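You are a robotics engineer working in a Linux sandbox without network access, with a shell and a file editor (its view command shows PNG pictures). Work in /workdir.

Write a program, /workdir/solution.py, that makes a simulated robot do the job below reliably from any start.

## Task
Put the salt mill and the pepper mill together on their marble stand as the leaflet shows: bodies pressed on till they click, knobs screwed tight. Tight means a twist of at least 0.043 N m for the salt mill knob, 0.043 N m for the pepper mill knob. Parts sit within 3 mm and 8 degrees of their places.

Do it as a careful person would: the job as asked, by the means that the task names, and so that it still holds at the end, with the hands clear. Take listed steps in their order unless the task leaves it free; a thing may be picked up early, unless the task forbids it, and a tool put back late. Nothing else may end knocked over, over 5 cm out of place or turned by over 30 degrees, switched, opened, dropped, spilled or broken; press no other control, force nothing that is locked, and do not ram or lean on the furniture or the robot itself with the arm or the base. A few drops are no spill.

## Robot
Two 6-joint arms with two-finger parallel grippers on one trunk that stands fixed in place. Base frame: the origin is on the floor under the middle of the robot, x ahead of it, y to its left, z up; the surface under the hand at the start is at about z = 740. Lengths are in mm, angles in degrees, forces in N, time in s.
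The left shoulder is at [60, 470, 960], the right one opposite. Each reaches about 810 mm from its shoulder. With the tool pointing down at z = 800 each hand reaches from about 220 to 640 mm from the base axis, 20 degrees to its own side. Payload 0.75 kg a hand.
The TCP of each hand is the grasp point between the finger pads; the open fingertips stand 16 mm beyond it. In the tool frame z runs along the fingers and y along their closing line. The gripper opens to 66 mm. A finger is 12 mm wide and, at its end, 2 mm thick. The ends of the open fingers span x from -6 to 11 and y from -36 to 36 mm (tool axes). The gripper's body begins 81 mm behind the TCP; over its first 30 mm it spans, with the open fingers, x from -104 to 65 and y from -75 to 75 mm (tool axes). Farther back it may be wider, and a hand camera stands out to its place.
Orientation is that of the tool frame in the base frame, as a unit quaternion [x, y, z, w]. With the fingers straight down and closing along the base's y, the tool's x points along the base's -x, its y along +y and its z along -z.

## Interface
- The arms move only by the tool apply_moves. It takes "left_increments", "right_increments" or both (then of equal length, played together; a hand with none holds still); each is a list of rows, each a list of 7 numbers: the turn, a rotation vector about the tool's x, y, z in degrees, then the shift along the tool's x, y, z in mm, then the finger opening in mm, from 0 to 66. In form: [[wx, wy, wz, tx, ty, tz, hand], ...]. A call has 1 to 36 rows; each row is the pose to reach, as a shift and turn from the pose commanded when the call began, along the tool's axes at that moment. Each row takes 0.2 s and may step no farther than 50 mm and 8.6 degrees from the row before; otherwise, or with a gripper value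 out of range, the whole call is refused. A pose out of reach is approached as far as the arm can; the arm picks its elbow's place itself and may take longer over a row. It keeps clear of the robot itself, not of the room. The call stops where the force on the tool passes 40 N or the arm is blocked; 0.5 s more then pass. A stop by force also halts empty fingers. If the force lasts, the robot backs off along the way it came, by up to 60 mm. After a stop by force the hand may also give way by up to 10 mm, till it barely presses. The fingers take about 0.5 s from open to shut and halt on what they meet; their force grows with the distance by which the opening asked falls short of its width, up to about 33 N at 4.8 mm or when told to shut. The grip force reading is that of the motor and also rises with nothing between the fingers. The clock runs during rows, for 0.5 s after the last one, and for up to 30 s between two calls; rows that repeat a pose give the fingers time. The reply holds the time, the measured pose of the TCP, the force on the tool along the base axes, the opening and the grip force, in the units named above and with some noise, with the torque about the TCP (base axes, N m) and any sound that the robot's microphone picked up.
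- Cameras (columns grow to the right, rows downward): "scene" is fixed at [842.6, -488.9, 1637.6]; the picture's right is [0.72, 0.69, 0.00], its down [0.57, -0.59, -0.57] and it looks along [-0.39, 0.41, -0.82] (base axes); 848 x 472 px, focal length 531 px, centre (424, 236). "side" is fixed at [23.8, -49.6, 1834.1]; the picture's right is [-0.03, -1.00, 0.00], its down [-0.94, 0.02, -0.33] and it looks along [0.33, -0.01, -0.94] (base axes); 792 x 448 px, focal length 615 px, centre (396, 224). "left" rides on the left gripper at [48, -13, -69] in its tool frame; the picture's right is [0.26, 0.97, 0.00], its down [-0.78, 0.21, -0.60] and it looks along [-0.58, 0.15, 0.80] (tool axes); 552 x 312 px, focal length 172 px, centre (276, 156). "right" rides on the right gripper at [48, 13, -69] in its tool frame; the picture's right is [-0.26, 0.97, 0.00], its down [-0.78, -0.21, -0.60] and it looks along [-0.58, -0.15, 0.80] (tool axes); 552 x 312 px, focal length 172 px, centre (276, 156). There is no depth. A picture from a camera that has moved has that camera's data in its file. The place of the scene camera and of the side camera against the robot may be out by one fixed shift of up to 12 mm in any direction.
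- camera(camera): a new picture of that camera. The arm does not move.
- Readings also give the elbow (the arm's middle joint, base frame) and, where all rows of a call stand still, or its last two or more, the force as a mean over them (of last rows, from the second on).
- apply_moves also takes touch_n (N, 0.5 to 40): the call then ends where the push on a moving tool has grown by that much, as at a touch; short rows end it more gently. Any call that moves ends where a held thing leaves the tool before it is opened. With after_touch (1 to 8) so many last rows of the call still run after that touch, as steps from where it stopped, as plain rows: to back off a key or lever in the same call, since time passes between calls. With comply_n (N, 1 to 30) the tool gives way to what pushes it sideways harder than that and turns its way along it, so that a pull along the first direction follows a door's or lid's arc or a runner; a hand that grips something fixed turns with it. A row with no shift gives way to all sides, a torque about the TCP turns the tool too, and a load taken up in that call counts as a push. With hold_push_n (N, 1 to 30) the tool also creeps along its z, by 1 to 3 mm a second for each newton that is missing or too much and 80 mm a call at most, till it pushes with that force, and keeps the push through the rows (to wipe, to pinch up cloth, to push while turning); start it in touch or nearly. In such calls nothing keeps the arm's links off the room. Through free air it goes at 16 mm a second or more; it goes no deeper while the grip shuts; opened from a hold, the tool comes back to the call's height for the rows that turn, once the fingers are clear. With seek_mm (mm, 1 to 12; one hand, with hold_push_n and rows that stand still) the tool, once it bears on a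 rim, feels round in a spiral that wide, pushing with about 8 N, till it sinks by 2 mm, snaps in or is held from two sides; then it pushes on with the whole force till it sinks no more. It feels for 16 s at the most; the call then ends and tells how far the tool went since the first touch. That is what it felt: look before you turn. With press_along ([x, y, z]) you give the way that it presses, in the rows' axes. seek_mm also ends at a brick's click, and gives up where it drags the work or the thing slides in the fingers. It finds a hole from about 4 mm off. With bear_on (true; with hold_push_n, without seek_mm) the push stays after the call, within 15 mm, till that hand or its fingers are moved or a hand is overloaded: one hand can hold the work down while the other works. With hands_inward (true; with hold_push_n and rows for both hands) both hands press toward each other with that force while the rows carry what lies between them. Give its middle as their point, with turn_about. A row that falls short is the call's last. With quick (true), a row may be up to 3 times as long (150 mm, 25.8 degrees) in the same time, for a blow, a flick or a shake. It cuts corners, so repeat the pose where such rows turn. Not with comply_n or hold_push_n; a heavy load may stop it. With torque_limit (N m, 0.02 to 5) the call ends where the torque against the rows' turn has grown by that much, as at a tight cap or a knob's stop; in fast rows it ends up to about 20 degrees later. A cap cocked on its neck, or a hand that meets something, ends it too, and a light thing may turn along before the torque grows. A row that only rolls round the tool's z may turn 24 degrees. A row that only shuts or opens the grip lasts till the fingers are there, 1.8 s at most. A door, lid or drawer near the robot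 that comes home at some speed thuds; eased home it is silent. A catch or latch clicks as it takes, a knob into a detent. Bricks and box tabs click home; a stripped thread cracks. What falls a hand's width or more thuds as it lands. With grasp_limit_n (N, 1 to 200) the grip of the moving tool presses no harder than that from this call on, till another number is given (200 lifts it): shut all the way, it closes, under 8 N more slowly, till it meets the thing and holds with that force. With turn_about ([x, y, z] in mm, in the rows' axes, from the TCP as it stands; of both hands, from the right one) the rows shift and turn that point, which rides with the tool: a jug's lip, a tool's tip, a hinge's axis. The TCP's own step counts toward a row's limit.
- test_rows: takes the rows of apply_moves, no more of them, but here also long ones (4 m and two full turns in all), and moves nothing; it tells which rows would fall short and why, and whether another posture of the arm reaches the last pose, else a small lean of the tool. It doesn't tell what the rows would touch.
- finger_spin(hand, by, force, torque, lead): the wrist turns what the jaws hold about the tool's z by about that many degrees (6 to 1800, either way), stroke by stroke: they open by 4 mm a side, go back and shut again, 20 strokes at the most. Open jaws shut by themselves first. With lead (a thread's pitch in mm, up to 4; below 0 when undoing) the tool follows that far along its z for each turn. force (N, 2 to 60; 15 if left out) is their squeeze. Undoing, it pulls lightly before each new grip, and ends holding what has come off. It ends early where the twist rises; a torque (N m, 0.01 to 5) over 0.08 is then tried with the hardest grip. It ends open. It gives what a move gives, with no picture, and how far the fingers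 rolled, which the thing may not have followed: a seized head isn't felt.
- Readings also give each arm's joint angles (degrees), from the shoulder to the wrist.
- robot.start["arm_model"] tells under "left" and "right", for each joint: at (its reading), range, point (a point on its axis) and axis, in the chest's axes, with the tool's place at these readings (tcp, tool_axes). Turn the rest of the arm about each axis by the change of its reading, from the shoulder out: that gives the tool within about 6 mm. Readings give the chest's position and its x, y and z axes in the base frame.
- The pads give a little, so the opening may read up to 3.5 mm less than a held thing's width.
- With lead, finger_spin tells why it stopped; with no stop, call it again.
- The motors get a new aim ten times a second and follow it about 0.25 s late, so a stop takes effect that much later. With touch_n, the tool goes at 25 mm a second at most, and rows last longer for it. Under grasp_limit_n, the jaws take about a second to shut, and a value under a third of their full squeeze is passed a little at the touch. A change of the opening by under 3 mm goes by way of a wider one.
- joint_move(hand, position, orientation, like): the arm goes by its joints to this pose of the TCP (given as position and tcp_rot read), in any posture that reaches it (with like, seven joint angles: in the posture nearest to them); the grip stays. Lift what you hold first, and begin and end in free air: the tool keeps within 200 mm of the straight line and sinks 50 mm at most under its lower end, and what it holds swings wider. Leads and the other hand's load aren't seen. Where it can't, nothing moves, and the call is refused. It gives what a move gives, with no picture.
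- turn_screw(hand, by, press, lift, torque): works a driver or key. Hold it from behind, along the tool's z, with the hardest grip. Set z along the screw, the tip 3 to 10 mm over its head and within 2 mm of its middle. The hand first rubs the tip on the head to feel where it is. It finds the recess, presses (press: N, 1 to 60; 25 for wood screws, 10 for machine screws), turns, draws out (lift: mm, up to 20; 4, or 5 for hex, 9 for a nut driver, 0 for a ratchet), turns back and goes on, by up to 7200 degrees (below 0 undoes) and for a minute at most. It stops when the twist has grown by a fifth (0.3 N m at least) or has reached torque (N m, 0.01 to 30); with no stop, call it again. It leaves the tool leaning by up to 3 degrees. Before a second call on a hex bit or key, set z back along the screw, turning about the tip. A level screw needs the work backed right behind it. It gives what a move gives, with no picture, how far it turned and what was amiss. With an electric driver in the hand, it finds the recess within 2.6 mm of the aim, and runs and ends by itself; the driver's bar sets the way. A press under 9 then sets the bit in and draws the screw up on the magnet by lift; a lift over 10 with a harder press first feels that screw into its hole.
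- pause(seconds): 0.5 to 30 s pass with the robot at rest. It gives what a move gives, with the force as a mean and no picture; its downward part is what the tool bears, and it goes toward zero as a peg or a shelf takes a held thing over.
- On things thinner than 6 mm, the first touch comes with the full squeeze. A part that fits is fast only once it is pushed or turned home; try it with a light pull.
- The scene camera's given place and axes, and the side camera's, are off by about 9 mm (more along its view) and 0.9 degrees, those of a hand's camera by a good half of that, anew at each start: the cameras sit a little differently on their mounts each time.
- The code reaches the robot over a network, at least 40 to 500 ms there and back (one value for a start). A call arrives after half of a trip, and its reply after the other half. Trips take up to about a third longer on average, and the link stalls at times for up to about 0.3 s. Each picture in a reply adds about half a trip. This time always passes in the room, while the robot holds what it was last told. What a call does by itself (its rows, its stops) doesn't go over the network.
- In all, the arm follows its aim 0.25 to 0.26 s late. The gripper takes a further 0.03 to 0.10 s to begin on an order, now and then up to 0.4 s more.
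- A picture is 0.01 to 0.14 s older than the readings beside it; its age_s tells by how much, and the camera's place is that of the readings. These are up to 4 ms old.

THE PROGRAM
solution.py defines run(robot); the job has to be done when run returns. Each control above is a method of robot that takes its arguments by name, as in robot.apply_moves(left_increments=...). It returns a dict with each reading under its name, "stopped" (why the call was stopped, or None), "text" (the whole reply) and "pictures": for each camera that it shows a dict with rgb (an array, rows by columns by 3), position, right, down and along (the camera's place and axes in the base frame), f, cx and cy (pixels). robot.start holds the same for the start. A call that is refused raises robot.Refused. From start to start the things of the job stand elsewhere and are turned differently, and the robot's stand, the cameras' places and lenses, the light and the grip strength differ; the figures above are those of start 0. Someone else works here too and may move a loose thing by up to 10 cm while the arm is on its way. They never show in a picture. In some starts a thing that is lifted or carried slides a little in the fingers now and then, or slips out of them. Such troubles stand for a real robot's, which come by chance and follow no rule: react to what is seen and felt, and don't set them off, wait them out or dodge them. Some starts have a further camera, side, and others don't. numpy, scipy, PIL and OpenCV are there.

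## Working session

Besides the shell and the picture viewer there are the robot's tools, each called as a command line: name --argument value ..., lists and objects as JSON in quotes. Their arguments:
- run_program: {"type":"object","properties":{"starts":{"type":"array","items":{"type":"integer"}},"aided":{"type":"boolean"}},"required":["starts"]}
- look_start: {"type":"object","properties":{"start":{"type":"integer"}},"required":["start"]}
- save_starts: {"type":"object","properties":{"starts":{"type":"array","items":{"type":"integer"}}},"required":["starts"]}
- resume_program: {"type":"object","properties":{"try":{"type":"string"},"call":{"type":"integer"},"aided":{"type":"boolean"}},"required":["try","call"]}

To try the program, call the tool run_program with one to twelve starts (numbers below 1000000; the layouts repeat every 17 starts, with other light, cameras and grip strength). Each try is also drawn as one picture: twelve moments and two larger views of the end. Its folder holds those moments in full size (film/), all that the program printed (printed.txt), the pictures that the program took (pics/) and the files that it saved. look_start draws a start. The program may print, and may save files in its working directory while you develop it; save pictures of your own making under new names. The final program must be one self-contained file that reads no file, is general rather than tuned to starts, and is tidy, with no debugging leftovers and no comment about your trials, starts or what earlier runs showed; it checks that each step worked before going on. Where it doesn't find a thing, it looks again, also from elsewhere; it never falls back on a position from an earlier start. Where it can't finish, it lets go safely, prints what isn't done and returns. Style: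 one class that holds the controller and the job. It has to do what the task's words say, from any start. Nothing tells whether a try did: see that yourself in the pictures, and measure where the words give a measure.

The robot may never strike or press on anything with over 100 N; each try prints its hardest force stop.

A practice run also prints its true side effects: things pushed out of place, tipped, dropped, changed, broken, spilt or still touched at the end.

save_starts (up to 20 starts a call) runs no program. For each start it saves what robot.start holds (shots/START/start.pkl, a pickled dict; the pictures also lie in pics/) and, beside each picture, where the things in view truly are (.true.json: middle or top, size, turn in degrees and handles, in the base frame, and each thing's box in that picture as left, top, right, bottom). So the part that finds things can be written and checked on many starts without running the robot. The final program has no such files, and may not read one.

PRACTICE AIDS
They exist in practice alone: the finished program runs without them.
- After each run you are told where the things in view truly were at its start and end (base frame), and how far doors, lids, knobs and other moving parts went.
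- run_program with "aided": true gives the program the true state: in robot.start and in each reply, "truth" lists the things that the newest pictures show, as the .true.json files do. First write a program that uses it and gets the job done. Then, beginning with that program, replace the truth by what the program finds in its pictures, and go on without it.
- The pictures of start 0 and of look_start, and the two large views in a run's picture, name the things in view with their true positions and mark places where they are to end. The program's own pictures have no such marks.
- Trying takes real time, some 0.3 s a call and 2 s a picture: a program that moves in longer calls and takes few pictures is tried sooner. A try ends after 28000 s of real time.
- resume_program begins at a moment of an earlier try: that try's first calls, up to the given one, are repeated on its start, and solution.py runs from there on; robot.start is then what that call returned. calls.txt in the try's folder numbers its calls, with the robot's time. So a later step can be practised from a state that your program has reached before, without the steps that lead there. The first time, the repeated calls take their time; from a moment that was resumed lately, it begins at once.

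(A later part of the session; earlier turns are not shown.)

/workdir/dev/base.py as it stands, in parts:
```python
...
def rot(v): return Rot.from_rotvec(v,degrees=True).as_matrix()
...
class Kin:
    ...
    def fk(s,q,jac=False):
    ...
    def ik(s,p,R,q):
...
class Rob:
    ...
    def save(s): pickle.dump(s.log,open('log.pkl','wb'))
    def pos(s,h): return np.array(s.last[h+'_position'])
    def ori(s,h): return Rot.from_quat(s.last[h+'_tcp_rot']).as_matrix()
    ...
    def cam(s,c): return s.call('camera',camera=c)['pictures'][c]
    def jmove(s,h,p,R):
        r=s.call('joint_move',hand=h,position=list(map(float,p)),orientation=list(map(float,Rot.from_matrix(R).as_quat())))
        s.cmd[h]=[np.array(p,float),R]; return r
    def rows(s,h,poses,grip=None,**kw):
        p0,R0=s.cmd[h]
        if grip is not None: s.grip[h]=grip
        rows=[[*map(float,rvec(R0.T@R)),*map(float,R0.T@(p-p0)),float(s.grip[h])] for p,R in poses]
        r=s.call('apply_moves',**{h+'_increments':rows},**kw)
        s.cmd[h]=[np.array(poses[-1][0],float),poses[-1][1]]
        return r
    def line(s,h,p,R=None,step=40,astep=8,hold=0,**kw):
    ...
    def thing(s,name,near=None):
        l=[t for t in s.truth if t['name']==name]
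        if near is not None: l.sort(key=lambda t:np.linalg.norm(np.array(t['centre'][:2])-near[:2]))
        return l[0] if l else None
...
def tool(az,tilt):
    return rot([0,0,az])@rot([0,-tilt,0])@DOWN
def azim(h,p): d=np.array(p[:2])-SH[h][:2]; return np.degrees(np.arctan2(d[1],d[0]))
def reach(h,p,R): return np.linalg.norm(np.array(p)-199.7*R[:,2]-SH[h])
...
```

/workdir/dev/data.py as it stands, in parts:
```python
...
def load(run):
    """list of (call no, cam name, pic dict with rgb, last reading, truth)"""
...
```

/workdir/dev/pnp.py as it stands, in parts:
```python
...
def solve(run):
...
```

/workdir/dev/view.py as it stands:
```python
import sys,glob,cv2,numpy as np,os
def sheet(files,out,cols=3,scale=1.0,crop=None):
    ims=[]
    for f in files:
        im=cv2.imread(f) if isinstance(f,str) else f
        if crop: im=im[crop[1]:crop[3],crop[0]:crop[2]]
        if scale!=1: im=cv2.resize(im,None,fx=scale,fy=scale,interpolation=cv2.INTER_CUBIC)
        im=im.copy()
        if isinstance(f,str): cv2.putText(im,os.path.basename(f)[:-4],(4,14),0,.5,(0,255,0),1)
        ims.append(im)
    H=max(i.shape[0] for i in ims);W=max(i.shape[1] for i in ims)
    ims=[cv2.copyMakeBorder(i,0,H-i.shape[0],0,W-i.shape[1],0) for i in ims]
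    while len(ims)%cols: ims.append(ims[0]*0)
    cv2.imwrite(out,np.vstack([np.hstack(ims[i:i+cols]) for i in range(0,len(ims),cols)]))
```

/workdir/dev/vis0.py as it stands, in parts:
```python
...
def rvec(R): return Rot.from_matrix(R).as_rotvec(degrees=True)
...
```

run_program --starts '[0]'

```text
start 0: the program ran to its end; ended at 180 s after 198 calls; force stops 0; side effects: none; picture: runs/010_start0/film.png
truly, at the start (base frame, mm): marble mill stand middle [482.0, -81.0, 751.0], turned 13.0 degrees; salt mill foot middle [362.0, 270.0, 761.0], turned 146.0 degrees; salt mill shaft middle [536.0, 223.0, 831.0], turned -90.0 degrees; salt burr ring middle [330.0, 41.0, 749.0], turned 53.0 degrees; mill spring middle [417.0, 208.0, 763.0], turned -153.0 degrees; mill bush middle [499.0, 65.0, 748.0], turned -45.0 degrees; salt mill top middle [410.0, 405.0, 757.0], turned -112.0 degrees; pepper mill foot middle [325.0, -133.0, 749.0], turned -13.0 degrees; pepper mill shaft middle [536.0, -313.0, 831.0], turned -90.0 degrees; pepper burr ring middle [357.0, -275.0, 761.0], turned 36.0 degrees; mill spring middle [533.0, -465.0, 751.0], turned -47.0 degrees; mill bush middle [451.0, -399.0, 760.0], turned 152.0 degrees; pepper mill top middle [561.0, -228.0, 769.0], turned -18.0 degrees; salt mill body middle [575.0, 394.0, 790.0], turned -20.0 degrees; salt mill knob middle [474.0, 193.0, 762.0], turned 158.0 degrees; pepper mill body middle [456.0, -493.0, 790.0], turned -56.0 degrees
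truly, at the end (base frame, mm): marble mill stand middle [482.0, -81.0, 751.0], turned 13.0 degrees; salt mill foot middle [362.0, 270.0, 761.0], turned 146.0 degrees; salt mill shaft middle [536.0, 223.0, 831.0], turned -90.0 degrees; salt burr ring middle [330.0, 41.0, 749.0], turned 53.0 degrees; mill spring middle [417.0, 208.0, 763.0], turned -153.0 degrees; mill bush middle [499.0, 65.0, 748.0], turned -45.0 degrees; salt mill top middle [410.0, 405.0, 757.0], turned -112.0 degrees; pepper mill foot middle [325.0, -133.0, 749.0], turned -13.0 degrees; pepper mill shaft middle [536.0, -313.0, 831.0], turned -90.0 degrees; pepper burr ring middle [357.0, -275.0, 761.0], turned 36.0 degrees; mill spring middle [533.0, -465.0, 751.0], turned -47.0 degrees; mill bush middle [451.0, -399.0, 760.0], turned 152.0 degrees; pepper mill top middle [561.0, -228.0, 769.0], turned -18.0 degrees; salt mill body middle [575.0, 394.0, 790.0], turned -20.0 degrees; salt mill knob middle [474.0, 193.0, 762.0], turned 158.0 degrees; pepper mill body middle [456.0, -493.0, 790.0], turned -56.0 degrees
```

```bash
cd /workdir/dev; cat > sid.py <<'EOF'
from base import *
q0,o=pickle.load(open('../runs/010_start0/out.pkl','rb'))
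am=pickle.load(open('/workdir/shots/0/start.pkl','rb'))['arm_model']; k=Kin(am['right'],np.array([0,0,960.]))
print(q0)
for i,(tag,qc,q,qr,p,F,M,t) in enumerate(o):
    if tag in(0,3,4,5) and i%2==0: continue
    _,_,Jm=k.fk(q,True); tau=Jm.T@np.r_[F/1000*180/np.pi,M]
    print(tag,'%5.1f'%((qc-q0)[tag%6]),' '.join('%5.2f'%x for x in q-q0),'|',' '.join('%5.2f'%x for x in tau),'|',np.round(p-[480,-80,980],1))
EOF
python3 sid.py
```

```text
[42.89 27.45 69.76 -0.   57.83 -0.04]
0   0.2  0.10  0.46  0.72  0.19  0.42  0.15 | -0.26  0.19  2.02 -0.01  1.68  0.02 | [ -4.   -1.6 -10. ]
0   0.4  0.36  0.47  0.71 -0.21  0.30  0.29 | -0.24  0.61  2.55 -0.02  1.96  0.02 | [-4.6 -0.3 -9.8]
0   0.6  0.40  0.54  0.64 -0.02  0.25 -0.10 |  0.03  0.12  1.99 -0.08  1.68 -0.03 | [ -5.    0.7 -10. ]
0   0.8  0.60  0.47  0.71 -0.13  0.14 -0.01 | -0.39  0.61  3.18 -0.12  2.37  0.01 | [-6.1  2.  -9.6]
0   0.6  0.57  0.47  0.76  0.05  0.03 -0.26 | -0.06 -0.44  1.15 -0.10  1.22 -0.06 | [-6.1  2.2 -9.8]
0   0.4  0.46  0.49  0.71  0.10  0.06 -0.39 | -0.08 -0.42  0.61 -0.09  0.75 -0.01 | [-5.4  1.6 -9.7]
0   0.2  0.31  0.55  0.64  0.03 -0.03 -0.14 |  0.21 -1.13 -1.50  0.07 -0.60 -0.01 | [-3.8  0.8 -9.7]
0   0.0  0.14  0.57  0.65  0.03 -0.16 -0.16 |  0.34 -1.44 -1.46  0.09 -0.46  0.02 | [-2.4 -0.2 -9.8]
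0  -0.2  0.06  0.52  0.69 -0.12  0.25  0.18 |  0.10  1.46  4.18  0.03  2.57  0.01 | [ -2.6  -2.1 -10.1]
0  -0.4 -0.16  0.62  0.52 -0.18  0.37  0.14 | -0.20  0.02  1.47 -0.07  1.20  0.01 | [ -0.8  -3.6 -10.2]
0  -0.6 -0.39  0.58  0.59 -0.14  0.23  0.01 |  0.50  0.70  2.65  0.20  1.99  0.02 | [  0.8  -5.1 -10. ]
0  -0.8 -0.63  0.59  0.68 -0.06 -0.11 -0.00 |  0.14 -1.66 -1.89  0.09 -0.68  0.06 | [  2.8  -6.2 -10.2]
0  -0.6 -0.63  0.56  0.75 -0.14 -0.27  0.14 | -0.31 -0.66  0.05 -0.02  0.25  0.01 | [  3.1  -6.2 -10.2]
0  -0.4 -0.59  0.65  0.54 -0.00  0.31 -0.24 | -0.48  1.25  3.21 -0.18  1.91  0.01 | [  1.8  -6.3 -10.5]
0  -0.2 -0.34  0.67  0.45 -0.09  0.39 -0.07 | -0.77  0.64  2.34 -0.24  1.53 -0.01 | [  0.4  -4.6 -10.2]
0   0.0 -0.13  0.59  0.65 -0.07  0.23  0.13 | -0.25  1.52  4.00  0.05  2.51  0.08 | [ -1.3  -3.2 -10.5]
1   0.3 -0.09  0.68  0.48 -0.13 -0.08  0.26 | -0.02 -1.33 -1.97  0.11 -0.92  0.05 | [-0.2 -1.9 -9.9]
1   0.6 -0.12  0.72  0.70 -0.05 -0.19  0.13 | -0.09 -0.55  0.94  0.02  0.79  0.02 | [ -0.5  -2.3 -11.5]
1   0.9  0.01  1.09  0.75 -0.13 -0.37  0.29 | -0.35 -1.29  0.42 -0.03  0.68  0.02 | [ -0.9  -1.3 -15.3]
1   1.2 -0.01  1.43  0.69 -0.08 -0.28  0.14 | -0.13  0.10  1.88  0.01  1.27  0.04 | [ -0.9  -1.3 -18.4]
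1   1.5 -0.00  1.73  0.62 -0.14  0.00  0.22 | -0.67 -0.41  1.89 -0.20  1.53  0.01 | [ -1.3  -1.8 -21.4]
1   1.8  0.02  2.17  0.69 -0.16  0.13  0.29 |  0.36  1.14  3.99  0.09  2.63  0.01 | [ -1.9  -2.2 -26.3]
1   2.1  0.03  2.30  0.56 -0.12  0.22  0.28 |  0.45 -0.60  1.04  0.13  1.21 -0.01 | [ -1.9  -1.9 -27. ]
1   2.4  0.00  2.76  0.67 -0.07  0.04  0.17 |  0.20  0.53  3.22  0.06  2.19  0.04 | [ -1.8  -1.9 -32. ]
1   2.1 -0.02  2.89  0.49 -0.01  0.20  0.13 |  0.30  0.37  1.46  0.12  1.06  0.00 | [ -1.6  -1.8 -32.3]
1   1.8 -0.02  2.87  0.29 -0.09  0.56  0.16 | -0.47  1.83  4.06 -0.15  2.37 -0.01 | [ -1.7  -2.2 -31.3]
1   1.5 -0.02  2.80  0.41 -0.06  0.26  0.15 | -0.05  0.49 -0.24 -0.07 -0.30 -0.01 | [ -1.4  -1.8 -31. ]
1   1.2 -0.03  2.89  0.61 -0.01 -0.18  0.22 |  0.06 -0.08 -4.46 -0.03 -3.33 -0.03 | [ -1.   -1.4 -32.6]
1   0.9  0.00  2.87  0.53 -0.10  0.31  0.18 | -0.42  3.27  2.50 -0.11  0.56  0.01 | [ -2.   -2.2 -32.6]
1   0.6 -0.03  2.79  0.52 -0.01  0.26  0.12 |  0.26  3.20  1.86  0.05  0.16 -0.04 | [ -1.8  -2.1 -31.6]
1   0.3 -0.00  2.77 -0.00 -0.07  0.70  0.17 | -0.14  3.04  1.88 -0.11  0.20 -0.04 | [ -1.3  -1.5 -28.6]
1   0.0 -0.00  2.17 -0.06 -0.02  0.20  0.17 | -0.62 -0.44 -4.86 -0.18 -3.52 -0.01 | [  0.   -0.1 -21.6]
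1  -0.3 -0.00  2.12 -0.01 -0.05  0.47  0.23 | -0.56  2.84  0.26 -0.18 -1.05 -0.03 | [ -0.7  -0.9 -21.8]
1  -0.6  0.00  1.71  0.05 -0.12  0.34  0.21 | -0.28  0.56 -3.76 -0.05 -3.06  0.03 | [ -0.5  -0.9 -17.9]
1  -0.9  0.04  1.15  0.33 -0.15 -0.01  0.33 | -0.11 -0.53 -5.17 -0.02 -3.74 -0.00 | [ -0.7  -0.7 -13.7]
1  -1.2  0.02  1.06  0.41 -0.09  0.11  0.29 | -0.34  1.56 -1.70 -0.13 -2.10 -0.03 | [ -1.2  -1.2 -13.4]
1  -1.5 -0.00  0.50  0.57 -0.07 -0.12  0.21 |  0.02  0.57 -3.59  0.00 -3.10 -0.02 | [-1.1 -1.3 -8.6]
1  -1.8  0.01  0.03  0.66 -0.01 -0.26  0.16 |  0.04 -0.04 -4.76  0.05 -3.58  0.01 | [-1.3 -1.1 -4.3]
1  -2.1  0.00 -0.01  0.64 -0.04  0.06  0.21 |  0.57  2.08 -0.40  0.12 -1.26  0.00 | [-1.9 -1.9 -4.3]
1  -2.4 -0.02 -0.32  0.65  0.00  0.10  0.13 |  0.03  2.35 -0.11 -0.01 -1.12 -0.01 | [-2.  -2.1 -1.3]
1  -2.1  0.01 -0.36  0.65 -0.11 -0.07  0.19 |  0.47  1.25 -1.05  0.12 -1.16 -0.02 | [-1.6 -1.8 -0.6]
1  -1.8 -0.00 -0.34  0.57 -0.05  0.10  0.16 | -0.14  2.32  1.63 -0.05  0.27  0.03 | [-1.8 -1.9 -0.5]
1  -1.5  0.03 -0.43  0.72 -0.18 -0.21  0.31 | -0.31  0.14 -0.57 -0.09 -0.36  0.01 | [-1.5 -1.7 -0.2]
1  -1.2  0.03 -0.38  0.35 -0.11  0.25  0.21 | -0.07 -0.54 -0.29 -0.00  0.12  0.03 | [-1.6 -1.6  1.1]
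1  -0.9  0.06 -0.28  0.23 -0.16  0.52  0.26 |  0.07  1.33  4.49  0.04  2.88  0.01 | [-2.  -1.7  0.5]
1  -0.6  0.04 -0.29  0.34 -0.16  0.04  0.20 |  0.02 -2.25 -0.90  0.03  0.29 -0.01 | [-1.1 -1.1  0.6]
1  -0.3  0.03 -0.06  0.28 -0.07  0.11  0.20 |  0.44 -2.24 -2.14  0.16 -0.68  0.00 | [-1.1 -0.9 -1.4]
1   0.0  0.04  0.12  0.49 -0.15 -0.13  0.24 |  0.08 -2.86 -2.29  0.03 -0.57  0.00 | [-1.  -1.  -4.2]
2   0.3  0.02  0.60  0.58 -0.14  0.30  0.31 | -0.03  0.44  2.73 -0.01  1.84 -0.00 | [ -2.1  -2.2 -10.2]
2   0.6  0.03  0.64  0.68 -0.14  0.15  0.32 |  0.21 -1.85 -2.25  0.08 -0.91 -0.02 | [ -2.1  -2.1 -11.1]
2   0.9  0.01  0.61  0.87 -0.09  0.09  0.28 | -0.28 -1.22 -1.01 -0.09 -0.45 -0.02 | [ -2.5  -2.5 -12. ]
2   1.2  0.03  0.62  1.39 -0.06 -0.05  0.22 | -0.55 -2.27 -2.79 -0.12 -1.34  0.00 | [ -3.9  -3.4 -15.3]
2   1.5  0.01  0.64  1.54 -0.03  0.13  0.19 |  0.02 -0.94 -0.31  0.02 -0.07 -0.01 | [ -4.7  -4.3 -16.7]
2   1.8  0.04  0.59  1.98 -0.07  0.02  0.27 |  0.05 -1.94 -2.78  0.05 -1.28 -0.01 | [ -5.8  -5.2 -18.9]
2   2.1  0.02  0.71  1.92 -0.04  0.31  0.25 |  0.11 -1.69 -2.32 -0.01 -1.31 -0.03 | [ -6.3  -5.7 -20.1]
2   2.4  0.03  0.61  2.57 -0.03  0.13  0.29 |  0.27 -1.69 -2.26  0.08 -1.11  0.02 | [ -7.9  -7.1 -23.1]
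2   2.1  0.02  0.63  2.56 -0.03  0.39  0.17 | -0.21  0.16  1.57 -0.09  1.15 -0.01 | [ -8.4  -7.7 -23.5]
2   1.8  0.03  0.62  2.57 -0.09  0.29  0.21 |  0.58  1.68  4.48  0.12  2.72  0.00 | [ -8.2  -7.5 -23.3]
2   1.5  0.03  0.63  2.59 -0.05 -0.02  0.15 | -0.19  0.61  1.80 -0.09  1.32 -0.01 | [ -7.6  -6.8 -23.2]
2   1.2  0.01  0.63  2.20 -0.06  0.02  0.13 |  0.35  1.58  4.00  0.05  2.45 -0.03 | [ -6.3  -6.  -20.7]
2   0.9 -0.00  0.66  1.97  0.03  0.04  0.05 |  0.29  0.92  2.13  0.08  1.47 -0.02 | [ -5.8  -5.3 -19.6]
2   0.6  0.01  0.70  1.34 -0.00  0.28  0.07 |  0.13  1.95  4.22  0.06  2.41  0.01 | [ -4.5  -4.  -16.2]
2   0.3  0.02  0.70  1.31 -0.06  0.21  0.10 | -0.04  1.37  2.74  0.01  1.79  0.01 | [ -4.2  -3.8 -15.9]
2   0.0  0.01  0.67  0.73 -0.01  0.29  0.14 |  0.19  0.43  1.97  0.06  1.54 -0.00 | [ -2.7  -2.4 -11.9]
2  -0.3  0.02  0.64  0.77 -0.07  0.18  0.17 |  0.07  1.65  3.77 -0.00  2.23 -0.01 | [ -2.5  -2.3 -11.7]
2  -0.6  0.00  0.65  0.13  0.01  0.28  0.08 |  0.37  1.28  4.00  0.07  2.53 -0.00 | [-0.9 -0.8 -7.8]
2  -0.9  0.03  0.73 -0.12 -0.06  0.35  0.13 |  0.00  1.06  2.87 -0.04  2.03 -0.01 | [-0.4 -0.2 -7. ]
2  -1.2  0.03  0.66 -0.65 -0.07  0.32  0.20 |  0.37  2.21  4.82  0.06  2.82 -0.02 | [ 1.2  1.2 -2.7]
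2  -1.5  0.02  0.71 -1.39 -0.08  0.62  0.15 |  0.23  0.80  3.07  0.08  2.15  0.02 | [2.6 2.4 1.2]
2  -1.8  0.04  0.71 -1.41 -0.10  0.27  0.13 |  0.04  0.29  2.07  0.02  1.69  0.01 | [3.4 3.3 1.9]
2  -2.1  0.05  0.81 -1.64 -0.10  0.40  0.14 | -0.13  0.80  2.64 -0.08  1.76 -0.01 | [3.7 3.7 2.2]
2  -2.4  0.03  0.77 -1.77 -0.03  0.06  0.06 |  0.14 -0.83 -0.54 -0.03  0.04 -0.04 | [4.8 4.8 4.1]
2  -2.1  0.04  0.80 -1.83 -0.07  0.36  0.13 | -0.26  0.12  1.09 -0.03  0.67  0.04 | [4.3 4.3 3.7]
2  -1.8  0.01  0.71 -1.22 -0.01 -0.07  0.07 |  0.29 -1.93 -3.75  0.07 -2.10  0.02 | [3.7 3.5 1.1]
2  -1.5  0.02  0.74 -1.22 -0.09  0.04  0.11 |  0.38  0.02  0.68  0.09  0.35 -0.01 | [3.5 3.2 0.6]
2  -1.2  0.01  0.68 -0.97 -0.01 -0.28  0.07 |  0.15 -1.61 -2.63  0.05 -1.33  0.00 | [3.5 3.3 0.1]
2  -0.9  0.02  0.80 -0.96 -0.03  0.22  0.13 |  0.55 -2.20 -2.82  0.12 -1.31 -0.02 | [ 2.3  2.3 -1.9]
2  -0.6 -0.02  0.76 -0.53  0.04  0.18 -0.04 |  0.14  0.07  1.24 -0.00  0.81 -0.03 | [ 1.3  1.1 -4.4]
2  -0.3 -0.03  0.82 -0.62  0.09  0.34 -0.03 | -0.06 -2.16 -2.66 -0.03 -1.16  0.01 | [ 1.2  1.  -4.6]
2   0.0  0.06  0.79 -0.28 -0.15  0.21  0.15 |  0.50 -1.48 -1.78  0.11 -0.97 -0.01 | [ 0.4  0.5 -6.4]
3   0.6 -0.00  0.80 -0.00  0.46 -0.02 -0.13 |  0.10 -2.86 -3.23 -0.05 -1.31 -0.05 | [-0.7  1.2 -7.9]
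3   1.2  0.02  0.80  0.11  0.84 -0.14 -0.09 | -0.23 -1.21 -1.32 -0.09 -0.60 -0.02 | [-1.6  2.1 -8.5]
3   1.8 -0.00  0.86  0.15  1.65  0.20  0.02 |  0.27 -0.16 -0.01  0.07 -0.10 -0.01 | [-4.   2.9 -9.8]
3   2.4 -0.02  0.81  0.36  2.18 -0.03 -0.09 |  0.10 -1.96 -3.41  0.03 -1.78 -0.01 | [ -5.    3.8 -10.3]
3   1.8 -0.04  0.80  0.44  1.69  0.32 -0.03 |  0.52  0.52  1.11  0.14  0.74 -0.01 | [ -5.    1.7 -11.3]
3   1.2  0.01  0.87  0.37  1.23  0.23  0.07 | -0.03  0.68  1.51  0.08  0.96  0.06 | [ -4.    1.4 -11.5]
3   0.6  0.01  0.86  0.40  0.85  0.23  0.05 | -0.09  0.23  0.87 -0.00  0.75  0.01 | [ -3.3   0.5 -11.5]
3   0.0 -0.01  0.87  0.35 -0.04 -0.00 -0.02 | -0.46 -1.49 -2.39 -0.08 -1.15  0.01 | [ -0.7  -0.9 -11. ]
3  -0.6 -0.01  0.82  0.55 -0.51  0.01  0.04 | -0.25  0.46  1.02  0.01  0.48  0.01 | [ -0.4  -2.5 -11.9]
3  -1.2 -0.02  0.82  0.50 -0.84  0.19  0.03 |  0.20  0.12  0.71  0.11  0.66  0.04 | [  0.1  -3.6 -11.8]
3  -1.8 -0.01  0.75  0.65 -1.67  0.04  0.04 |  0.08  0.60  1.46  0.13  0.93  0.01 | [  1.6  -5.3 -11.7]
3  -2.4 -0.02  0.89  0.37 -2.17  0.23  0.08 |  0.06 -0.87 -1.59  0.06 -0.79  0.04 | [  3.1  -6.2 -11.6]
3  -1.8  0.01  0.88  0.41 -1.80  0.20  0.14 | -0.31  1.65  4.12 -0.11  2.49 -0.02 | [  2.1  -5.2 -11.7]
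3  -1.2  0.01  0.89  0.36 -1.24  0.28  0.05 |  0.18  0.22  1.19 -0.01  0.84 -0.00 | [  0.9  -4.  -11.6]
3  -0.6 -0.01  0.85  0.44 -0.76  0.06 -0.03 |  0.25  0.82  1.63 -0.01  0.98 -0.07 | [  0.4  -2.9 -11.5]
3   0.0 -0.01  0.85  0.37 -0.24  0.18  0.05 |  0.03 -0.72  0.06 -0.09  0.44 -0.03 | [ -0.8  -1.8 -11.2]
4   0.6  0.01  0.91  0.29  0.21  0.57 -0.15 |  0.21  0.00 -0.23 -0.03 -0.22 -0.03 | [ -2.5  -1.3 -11.8]
4   1.2 -0.02  0.90  0.38  0.23  1.47 -0.15 |  0.13  0.96  2.17  0.07  1.21  0.05 | [ -4.7  -3.7 -13.5]
4   1.8 -0.02  0.87  0.39  0.31  1.72 -0.14 | -0.08  0.43  0.60 -0.05  0.13 -0.01 | [ -5.5  -4.1 -13.6]
4   2.4 -0.00  0.88  0.39  0.24  2.49 -0.16 | -0.07  1.04  2.37 -0.01  1.32  0.01 | [ -7.3  -5.8 -14.7]
4   1.8 -0.03  0.92  0.33  0.31  2.00 -0.25 |  0.26 -1.30 -1.80  0.07 -0.78  0.02 | [ -5.9  -4.6 -14. ]
4   1.2 -0.01  0.87  0.33  0.30  1.40 -0.16 |  0.30 -0.69 -1.31  0.06 -0.62 -0.03 | [ -4.6  -3.2 -12.8]
4   0.6  0.00  0.93  0.23  0.19  0.86 -0.16 | -0.36 -0.54 -1.29 -0.14 -0.65 -0.03 | [ -2.9  -1.9 -12. ]
4   0.0 -0.01  0.89  0.37  0.23  0.22 -0.12 |  0.52 -0.50 -0.89  0.08 -0.38 -0.04 | [ -1.8  -0.9 -11.7]
4  -0.6 -0.04  0.90  0.38  0.16 -0.37 -0.28 |  0.34 -0.42 -0.16  0.03  0.13 -0.04 | [ -0.1   0.  -11. ]
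4  -1.2 -0.04  0.95  0.37  0.15 -1.05 -0.21 |  0.33 -0.96 -2.48  0.08 -1.49  0.00 | [  1.5   1.5 -10.5]
4  -1.8 -0.05  0.89  0.81  0.20 -1.69 -0.28 | -0.38  1.22  2.31 -0.10  1.19  0.03 | [  1.7   1.7 -11.8]
4  -2.4 -0.07  0.91  0.66  0.18 -2.29 -0.34 |  0.31  0.28 -0.29  0.03 -0.18 -0.03 | [  3.7   3.2 -10.1]
4  -1.8 -0.09  0.88  0.69  0.25 -1.81 -0.34 | -0.04  1.40  2.43  0.00  1.23  0.01 | [  2.5   2.1 -10.7]
4  -1.2 -0.05  0.88  0.70  0.16 -1.31 -0.22 |  0.31  1.13  2.18  0.06  1.10 -0.01 | [  1.2   1.1 -11.6]
4  -0.6 -0.07  0.88  0.70  0.25 -0.82 -0.34 |  0.01  1.17  2.36 -0.01  1.26 -0.00 | [  0.    0.1 -12.3]
4   0.0 -0.04  0.84  0.65  0.18 -0.20 -0.24 | -0.07  0.76  1.56 -0.01  0.87  0.01 | [ -1.3  -1.1 -12.4]
5   0.6 -0.05  0.83  0.65  0.07 -0.20  0.26 | -0.07 -0.65 -1.30  0.06 -0.64  0.03 | [ -1.   -1.4 -12.3]
5   1.2 -0.01  0.88  0.59  0.01 -0.12  1.22 | -0.04 -0.76 -1.38 -0.12 -0.66 -0.07 | [ -1.2  -1.2 -12.5]
5   1.8  0.05  0.89  0.58 -0.26 -0.10  1.85 |  0.36 -0.67 -1.45  0.19 -0.73  0.05 | [ -1.1  -1.4 -12.6]
5   2.4  0.01  0.88  0.60  0.09 -0.13  2.06 |  0.30 -0.05 -0.45 -0.04 -0.24 -0.10 | [ -1.5  -0.9 -12.6]
5   1.8  0.01  0.89  0.62  0.09 -0.15  2.06 | -0.16 -0.58 -1.15 -0.07 -0.54 -0.02 | [ -1.5  -0.9 -12.7]
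5   1.2  0.02  0.94  0.52  0.05 -0.01  1.23 |  0.53 -0.65 -1.41  0.10 -0.73 -0.01 | [ -1.5  -1.  -12.8]
5   0.6  0.02  0.91  0.57 -0.19 -0.06  1.06 |  0.16 -0.85 -1.04  0.15 -0.47  0.08 | [ -1.1  -1.5 -12.8]
5   0.0 -0.00  0.88  0.64  0.18 -0.13 -0.10 | -0.01  0.04 -0.45 -0.10 -0.39 -0.06 | [ -1.7  -0.9 -12.8]
5  -0.6  0.01  0.87  0.67 -0.06 -0.17 -0.26 | -0.10  0.23 -0.30  0.11 -0.33  0.07 | [ -1.3  -1.3 -12.8]
5  -1.2  0.01  0.92  0.55 -0.07 -0.03 -1.25 | -0.29 -0.22 -0.53 -0.04 -0.33  0.05 | [ -1.3  -1.3 -12.8]
5  -1.8  0.03  0.89  0.58  0.04 -0.04 -1.80 | -0.31  0.67  2.29 -0.18  1.41 -0.02 | [ -1.7  -1.  -12.7]
5  -2.4 -0.01  0.86  0.63 -0.05 -0.13 -2.06 | -0.06  0.22 -0.34  0.08 -0.33  0.05 | [ -1.2  -1.4 -12.6]
5  -1.8  0.00  0.85  0.65 -0.05 -0.14 -2.05 | -0.43  0.10 -0.36 -0.14 -0.34  0.01 | [ -1.3  -1.4 -12.6]
5  -1.2  0.02  0.84  0.67  0.03 -0.20 -1.39 | -0.25  1.05  2.35 -0.00  1.30  0.04 | [ -1.5  -1.  -12.5]
5  -0.6  0.10  0.87  0.57 -0.31 -0.10 -0.45 | -0.36  0.89  2.38 -0.05  1.39 -0.02 | [ -1.3  -1.1 -12.3]
5   0.0  0.10  0.90  0.44 -0.01 -0.04 -0.07 |  0.46 -0.93 -1.64  0.24 -0.81  0.07 | [ -1.7  -0.2 -11.9]
9   0.0  0.09  0.88  0.53  0.00 -0.11 -0.09 |  0.30 -0.15 -0.66  0.18 -0.36  0.04 | [ -1.7  -0.4 -12.2]
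9   0.0  0.09  0.86  0.60  0.00 -0.15 -0.10 |  0.34 -0.44 -0.68  0.12 -0.30  0.02 | [ -1.8  -0.5 -12.3]
9   0.0  0.08  0.88  0.59  0.01 -0.15 -0.10 | -0.57 -0.01 -0.38 -0.12 -0.25 -0.01 | [ -1.7  -0.5 -12.4]
9   0.0  0.07  0.89  0.56  0.01 -0.14 -0.11 |  0.22 -0.15 -0.39  0.09 -0.21  0.02 | [ -1.6  -0.5 -12.4]
```

```bash
cd /workdir/dev; cat > exp.py <<'EOF'
from base import *
import json
class Ex(Rob):
    def setup(s,run):
        C=pickle.load(open('/workdir/dev/cal.pkl','rb')); s.dq={h:C[run,h][:6] for h in ('left','right')}
        s.std=set(s.last)|{'truth'}
    def true(s,h):
        k=s.kin[h]; q=s.q(h); p0,R0=k.fk(q); p1,R1=k.fk(q+s.dq[h])
        return s.pos(h)+p1-p0,R1@R0.T@s.ori(h)
    def toread(s,h,p,R):
        k=s.kin[h]; q=k.ik(p,R,s.q(h)); return k.fk(q-s.dq[h])
    def sync(s,h): s.cmd[h]=[s.pos(h),s.ori(h)]
    def go(s,h,p,R,up=0,**kw):
        """relative move so that measured pose ends near target"""
        pr,Rr=s.toread(h,np.array(p,float),R)
        assert reach(h,pr,Rr)<603,reach(h,pr,Rr)
        s.sync(h); return s.line(h,pr+[0,0,up],Rr,**kw)
    def jgo(s,h,p,R):
        pr,Rr=s.toread(h,np.array(p,float),R)
        assert reach(h,pr,Rr)<603,reach(h,pr,Rr)
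        return s.jmove(h,pr+[0,0,8],Rr)
    def shift(s,h,d,w=(0,0,0),**kw):
        s.sync(h); pt,Rt=s.true(h); pr,Rr=s.toread(h,pt+d,rot(w)@Rt); p0,R0=s.toread(h,pt,Rt); s.cmd[h]=[p0,R0]
        return s.line(h,pr,Rr,**kw)
    def swing(s,h,e,P,dz=0,**kw):
        pt,Rt=s.true(h); W=pt-199.7*Rt[:,2]; a=P-W
        d=np.r_[e,-(a[:2]@e)/a[2]]; w=np.degrees(np.cross(a,d)/(a@a))
        return s.shift(h,W+rot(w)@(pt-W)-pt+[0,0,dz],w,**kw)
    def fine(s,h,off,xy,tol=.5,n=6):
        for i in range(n+1):
            pt,Rt=s.true(h); P=pt+Rt@off; e=np.array(xy[:2])-P[:2]
            if np.hypot(*e)<tol or i==n: break
            s.swing(h,e*.85,P)
        print('  fine',i,e,round(P[2],1)); return P
    def lower(s,h,off,xy,z,tol=.5,step=10):
        for i in range(14):
            pt,Rt=s.true(h); P=pt+Rt@off; e=np.array(xy[:2])-P[:2]; dz=z-P[2]
            if dz>-1.5: break
            dz=max(dz*.8,dz-0,-40) if dz<-8 else dz
            dz=dz+4 if dz<-12 else dz
            if np.hypot(*e)>4: s.shift(h,np.r_[e,dz],step=step)
            else: s.swing(h,e*.85,P,dz,step=step)
        return s.fine(h,off,xy,tol)
    def show(s,h,tag,*names):
        r=s.last; pt,Rt=s.true(h)
        print('#%d'%s.n,tag,np.round(pt,1),'F',r[h+'_wrist_force'],'g',r[h+'_grip_width'],r[h+'_finger_force'],r['stopped'] or '',
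          {k:v for k,v in r.items() if k not in s.std and 'allow' not in k and 'mean force' not in k} or '')
        for n in names:
            t=s.thing(n,pt); print('      ',n,t and (t['centre'],t['yaw'],t['tilt'],t['foot_top_z']))
    def grab(s,h,g,**kw): return s.rows(h,[tuple(s.cmd[h])],grip=g,**kw)
    def pick(s,h,c,ztcp,R,op=66,high=1010,**kw):
        s.grip[h]=op
        s.jgo(h,[c[0],c[1],high],R); s.grab(h,op)
        s.lower(h,np.zeros(3),c,ztcp+25,2,30)
        s.lower(h,np.zeros(3),c,ztcp,.7)
        s.grab(h,0,**kw)
    def up(s,h,z):
        for i in range(3):
            dz=z-s.true(h)[0][2]
            if dz<8: break
            s.shift(h,[0,0,dz+12],step=15)
    def offset(s,h,name,H):
        pt,Rt=s.true(h); t=s.thing(name,pt); return Rt.T@(np.array(t['centre'])-[0,0,H/2]-pt)
    def push(s,h,n=8,rows=3,**kw):
        s.sync(h); a=s.true(h)[1].T@[0,0,-1.]
        return s.rows(h,[tuple(s.cmd[h])]*rows,hold_push_n=n,press_along=list(map(float,a)),**kw)
EOF
cd ..; cat > solution.py <<'EOF'
import sys; sys.path.insert(0,'/workdir/dev')
from exp import *
def run(robot):
    b=Ex(robot); b.setup('007_start0'); h='right'
    seat=np.array([482,-81,760])+rot([0,0,13])@[51,8,0]; print(seat)
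    b.jmove('left',[400,130,950],tool(-55,35))
    N='pepper mill foot'; c=np.array(b.thing(N)['centre']); TL=25; S='marble mill stand'
    b.pick(h,c,740+5+16,tool(azim(h,c),TL),grasp_limit_n=25); b.show(h,'grab',N)
    b.up(h,850); b.show(h,'lift',N)
    R=tool(azim(h,seat),TL)
    b.jgo(h,seat+[0,0,110],R); off=b.offset(h,N,18)
    b.lower(h,off,seat,785,1); off=b.offset(h,N,18); b.lower(h,off,seat+[2,0,0],767); b.show(h,'over',N)
    r=b.push(h,8,seek_mm=4); b.show(h,'seek',N,S); print(r['text'][-600:])
    b.grab(h,66); b.show(h,'open',N)
    b.up(h,860); b.show(h,'up',N,S); b.cam(h)
    N='pepper mill shaft'; c=np.array(b.thing(N)['centre']); TL=35
    b.pick(h,c,885,tool(azim(h,c),TL),op=30,grasp_limit_n=200); b.show(h,'grab',N)
    b.up(h,940); b.show(h,'lift',N)
    R=tool(azim(h,seat),TL)
    b.jgo(h,seat+[0,0,200],R); off=b.offset(h,N,155);b.show(h,'over',N); b.cam(h); b.cam('left')
    print('calls',b.n)
    b.save()
EOF
```

```text
(no output)
```

run_program --starts '[0]' --aided true

```text
start 0: the program ran to its end; ended at 66 s after 48 calls; force stops 0; side effects: pepper mill shaft is still touched; picture: runs/011_start0/film.png
truly, at the start (base frame, mm): marble mill stand middle [482.0, -81.0, 751.0], turned 13.0 degrees; salt mill foot middle [362.0, 270.0, 761.0], turned 146.0 degrees; salt mill shaft middle [536.0, 223.0, 831.0], turned -90.0 degrees; salt burr ring middle [330.0, 41.0, 749.0], turned 53.0 degrees; mill spring middle [417.0, 208.0, 763.0], turned -153.0 degrees; mill bush middle [499.0, 65.0, 748.0], turned -45.0 degrees; salt mill top middle [410.0, 405.0, 757.0], turned -112.0 degrees; pepper mill foot middle [325.0, -133.0, 749.0], turned -13.0 degrees; pepper mill shaft middle [536.0, -313.0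, 831.0], turned -90.0 degrees; pepper burr ring middle [357.0, -275.0, 761.0], turned 36.0 degrees; mill spring middle [533.0, -465.0, 751.0], turned -47.0 degrees; mill bush middle [451.0, -399.0, 760.0], turned 152.0 degrees; pepper mill top middle [561.0, -228.0, 769.0], turned -18.0 degrees; salt mill body middle [575.0, 394.0, 790.0], turned -20.0 degrees; salt mill knob middle [474.0, 193.0, 762.0], turned 158.0 degrees; pepper mill body middle [456.0, -493.0, 790.0], turned -56.0 degrees
truly, at the end (base frame, mm): marble mill stand middle [483.0, -81.0, 751.0], turned 12.0 degrees; salt mill foot middle [362.0, 270.0, 761.0], turned 146.0 degrees; salt mill shaft middle [536.0, 223.0, 831.0], turned -90.0 degrees; salt burr ring middle [330.0, 41.0, 749.0], turned 53.0 degrees; mill spring middle [417.0, 208.0, 763.0], turned -153.0 degrees; mill bush middle [499.0, 65.0, 748.0], turned -45.0 degrees; salt mill top middle [410.0, 405.0, 757.0], turned -112.0 degrees; pepper mill foot middle [530.0, -61.0, 770.0], turned -28.0 degrees; pepper mill shaft middle [529.0, -63.0, 904.0], turned -50.0 degrees; pepper burr ring middle [357.0, -275.0, 761.0], turned 36.0 degrees; mill spring middle [533.0, -465.0, 751.0], turned -47.0 degrees; mill bush middle [451.0, -399.0, 760.0], turned 152.0 degrees; pepper mill top middle [561.0, -228.0, 769.0], turned -18.0 degrees; salt mill body middle [575.0, 394.0, 790.0], turned -20.0 degrees; salt mill knob middle [474.0, 193.0, 762.0], turned 158.0 degrees; pepper mill body middle [456.0, -493.0, 790.0], turned -56.0 degrees
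[529.89 -61.73 760.  ]
  fine 0 [-0.74  0.54] 785.4
  fine 3 [-0.62 -0.15] 761.2
#18 grab [ 325.8 -133.1  761.2] F [2.8, 4.2, 3.8] g 53.1 22.1  
       pepper mill foot ([328.0, -135.0, 749.0], -12.0, 0, [740.0, 758.0])
#19 lift [ 321.  -138.1  846.9] F [-0.6, 0.5, -9.1] g 53.1 22.6  
       pepper mill foot ([323.0, -141.0, 834.0], -12.0, 2, [824.0, 845.0])
  fine 0 [-0.65 -0.76] 786.5
  fine 2 [-0.13 -0.1 ] 765.0
#27 over [530.1 -60.  786.6] F [2.9, 2.5, 1.1] g 53.1 22.5  
       pepper mill foot ([533.0, -62.0, 774.0], -23.0, 1, [765.0, 784.0])
#28 seek [530.1 -59.8 782.3] F [-4.7, -5.8, 13.1] g 53.1 21.9  {'the right tool went since the first touch': [-0.3, 0.1, -0.3]}
       pepper mill foot ([532.0, -61.0, 770.0], -25.0, 7, [757.0, 784.0])
       marble mill stand ([482.0, -81.0, 751.0], 13.0, 0, [740.0, 763.0])
elbow: [139.0, 399.0, 1247.0]
right_position: [534.3, -61.4, 784.3]
right_tcp_rot: [-0.325, 0.916, 0.088, 0.218]
right_wrist_force: [-4.7, -5.8, 13.1]
right_mean force: [-0.35, -2.04, 11.06]
right_moment: [0.47, 0.13, 0.06]
right_grip_width: 53.1
right_finger_force: 21.9
right_joint angles: [40.7, 50.8, 0.0, 67.3, 0.5, 34.7, 1.2]
right_elbow: [265.1, -294.1, 1103.1]
right joints allow a turn about the tool's z of: [170.0, -170.0]
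the right tool went since the first touch: [-0.3, 0.1, -0.3]
chest position: [-0.3, 0.0, 960.0]
chest axes: [[1.0, 0.0, 0.0003], [0.0, 1.0, 0.0], [-0.0003, 0.0, 1.0]]
#29 open [522.8 -54.7 777.5] F [3.5, 4.2, 11.4] g 65.9 0.0  
       pepper mill foot ([530.0, -60.0, 770.0], -28.0, 7, [757.0, 784.0])
#31 up [515.1 -62.4 872.4] F [0.5, 0.8, -6.4] g 66.1 0.0  
       pepper mill foot ([530.0, -61.0, 770.0], -28.0, 7, [757.0, 784.0])
       marble mill stand ([483.0, -81.0, 751.0], 12.0, 0, [740.0, 763.0])
  fine 0 [-0.89  0.63] 911.3
  fine 3 [-0.44 -0.25] 884.4
#44 grab [ 535.4 -312.5  883.6] F [-4.2, -0.5, 1.2] g 4.9 33.0  
       pepper mill shaft ([535.0, -313.0, 832.0], -73.0, 0, [754.0, 909.0])
#45 lift [ 533.2 -314.4  935.3] F [1.0, -0.3, -8.2] g 4.9 32.7  
       pepper mill shaft ([534.0, -315.0, 883.0], -73.0, 2, [805.0, 961.0])
#46 over [525.6 -62.8 956.2] F [-12.7, -11.2, -2.6] g 4.9 33.0  
       pepper mill shaft ([529.0, -63.0, 904.0], -49.0, 3, [826.0, 982.0])
calls 48
```

```bash
cd /workdir; ls runs/011_start0/pics; python3 -c "
import sys; sys.path.insert(0,'dev')
from view import *
f=sorted(glob.glob('runs/011_start0/pics/0[1-9]*.png'))
sheet(f,'v/a.png',cols=2,scale=1.6)"; cat runs/011_start0/calls.txt | cut -c1-150 | sed -n 25,33p
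```

```text
000_left.json
000_left.png
000_right.json
000_right.png
000_scene.json
000_scene.png
000_side.json
000_side.png
038_right.json
038_right.png
056_right.json
056_right.png
057_left.json
057_left.png
25 27.4 s apply_moves
26 28.2 s apply_moves
27 29.0 s apply_moves
28 46.6 s apply_moves
29 47.4 s apply_moves
30 49.4 s apply_moves
31 50.6 s apply_moves
32 50.7 s camera
33 52.2 s joint_move
```

View /workdir/v/a.png

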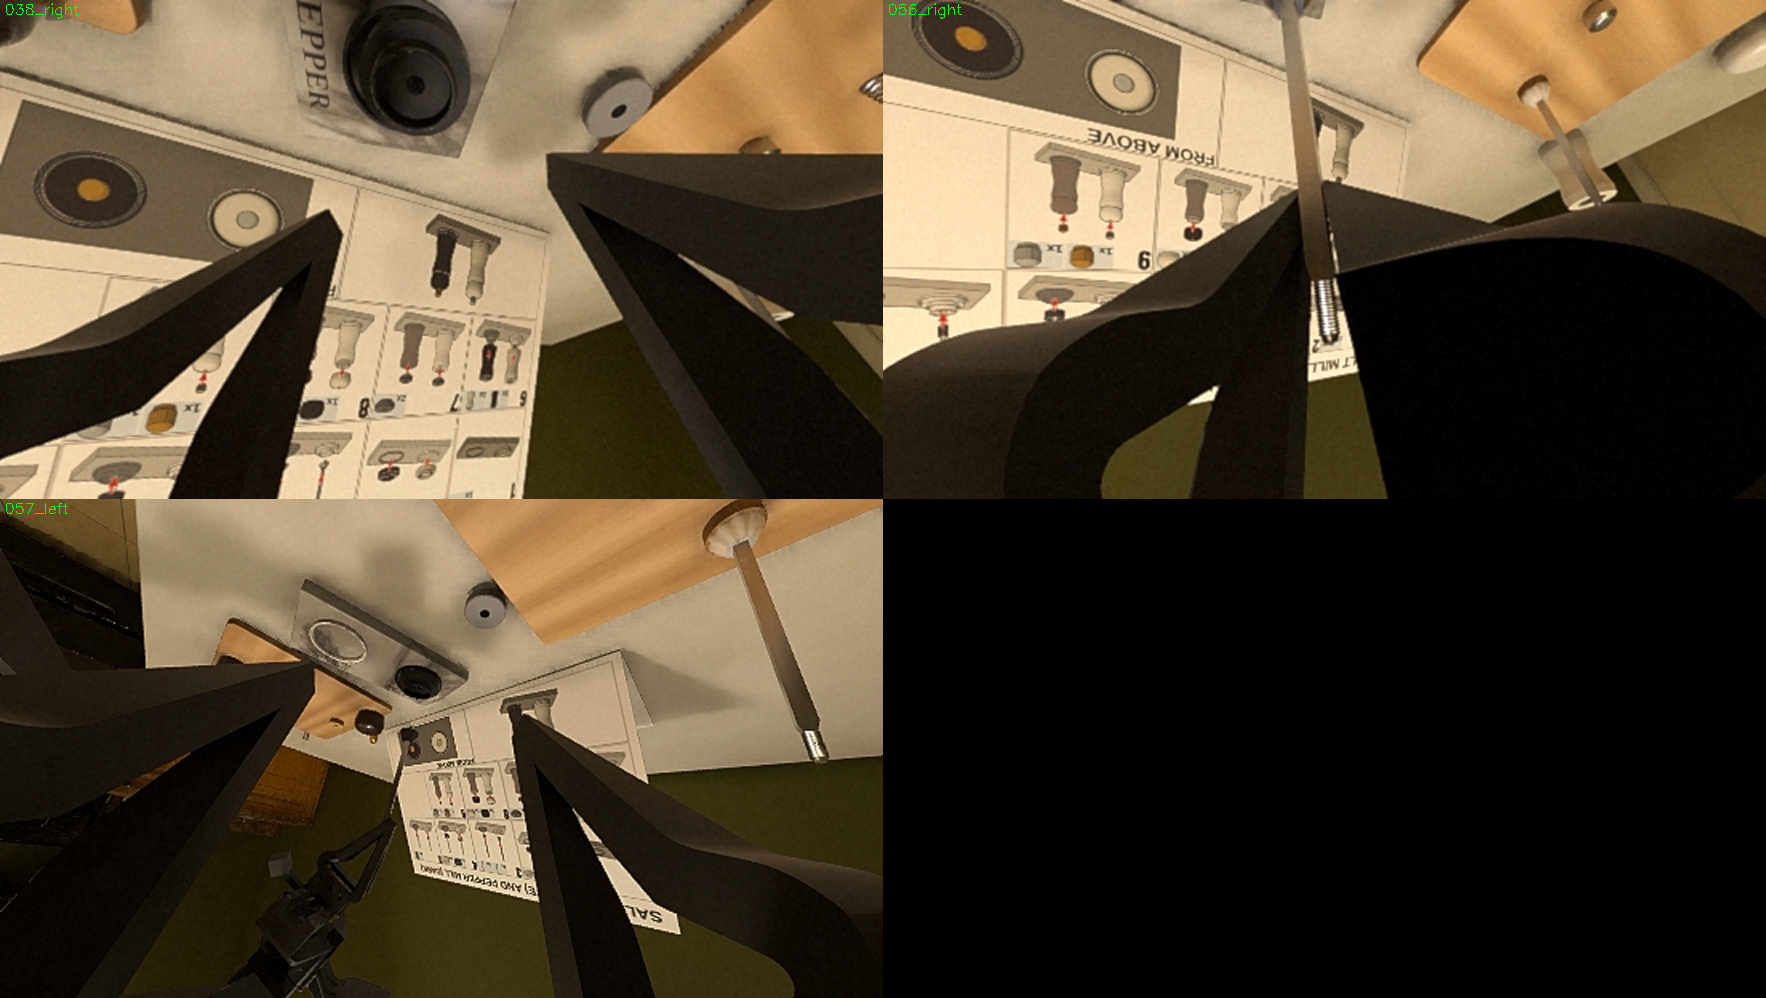

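```bash
cd /workdir/dev; cat >> exp.py <<'EOF'
    def jstep(s,h,P,e,dz,n=1,**kw):
        """shoulder down by dz, wrist takes out lateral error e of point P"""
        k=s.kin[h]; q=k.ik(s.pos(h),s.ori(h),s.q(h)); p,R,Jm=k.fk(q+s.dq[h],True)
        Jp=Jm[:3]+np.cross(np.radians(Jm[3:].T),P-p).T
        d=np.zeros(6); d[1]=dz/Jp[2,1]
        A=Jp[:2][:,[3,4]]; d[[3,4]]=np.linalg.solve(A.T@A+.1*np.eye(2),A.T@e)
        d[5]=-(Jm[5]@d)/Jm[5,5]
        s.cmd[h]=list(k.fk(q)); return s.rows(h,[k.fk(q+d*(i+1)/n) for i in range(n)],**kw)
    def sink(s,h,off,xy,z,name=None,step=2.5,stall=10,n=40):
        lag=0; pt,Rt=s.true(h); P=pt+Rt@off
        for i in range(n):
            e=np.array(xy[:2])-P[:2]; z0=P[2]
            s.jstep(h,P,np.clip(e*.7,-1.5,1.5),-step)
            pt,Rt=s.true(h); P=pt+Rt@off; lag=max(0,lag+step-(z0-P[2]))
            t=s.thing(name,pt) if name else None
            print('   sink',np.round(P-np.r_[xy[:2],0],1),'lag %.1f'%lag,s.last[h+'_wrist_force'],t and (t['centre'],t['tilt']),s.last.get('sound',''))
            if P[2]<z or lag>stall: break
    def level(s,h,R,P_off):
        pt,Rt=s.true(h); w=rvec(R@Rt.T); P=pt+Rt@P_off
        s.shift(h,P+rot(w)@(pt-P)-pt,w)
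EOF
cd ..; cat > solution.py <<'EOF'
import sys; sys.path.insert(0,'/workdir/dev')
from exp import *
def run(robot):
    b=Ex(robot); b.setup('007_start0'); h='right'
    seat=np.array([482,-81,758])+rot([0,0,13])@[51,8,0]; print(seat)
    b.jmove('left',[400,130,950],tool(-55,35))
    N='pepper mill foot'; c=np.array(b.thing(N)['centre']); TL=25; S='marble mill stand'
    b.pick(h,c,740+5+16,tool(azim(h,c),TL),grasp_limit_n=25); b.show(h,'grab',N)
    b.up(h,850); b.show(h,'lift',N)
    R=tool(azim(h,seat),TL)
    b.jgo(h,seat+[0,0,110],R); off=b.offset(h,N,18)
    b.lower(h,off,seat,785,1); off=b.offset(h,N,18); b.lower(h,off,seat,768); b.show(h,'over',N)
    b.sink(h,off,seat,750,N)
    b.grab(h,66); b.show(h,'open',N)
    b.up(h,860); b.show(h,'up',N,S); b.cam(h)
    foot=np.array(b.thing(N)['centre'])
    N='pepper mill shaft'; c=np.array(b.thing(N)['centre']); TL=25
    b.pick(h,c,860,tool(azim(h,c),TL),op=30,grasp_limit_n=200); b.show(h,'grab',N)
    R0=b.true(h)[1]
    b.up(h,920); b.show(h,'lift',N)
    R=rot([0,0,azim(h,seat)-azim(h,c)])@R0
    b.jgo(h,seat+[0,0,190],R); b.show(h,'over',N)
    pt,Rt=b.true(h); ax=R0.T@[0,0,1.]; off=Rt.T@(np.array(b.thing(N)['centre'])-pt)-ax*77.5
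    b.lower(h,off,seat,800,1); b.level(h,R,off); b.lower(h,off,seat,785,1); b.show(h,'over',N)
    pt,Rt=b.true(h); off=Rt.T@(np.array(b.thing(N)['centre'])-pt)-ax*77.5
    b.lower(h,off,seat,774); b.show(h,'over',N); b.cam(h)
    b.sink(h,off,seat,750,N); b.cam(h)
    b.grab(h,30); b.show(h,'open',N); b.up(h,960); b.show(h,'up',N); b.cam(h)
    print('calls',b.n)
    b.save()
EOF
```

```text
(no output)
```

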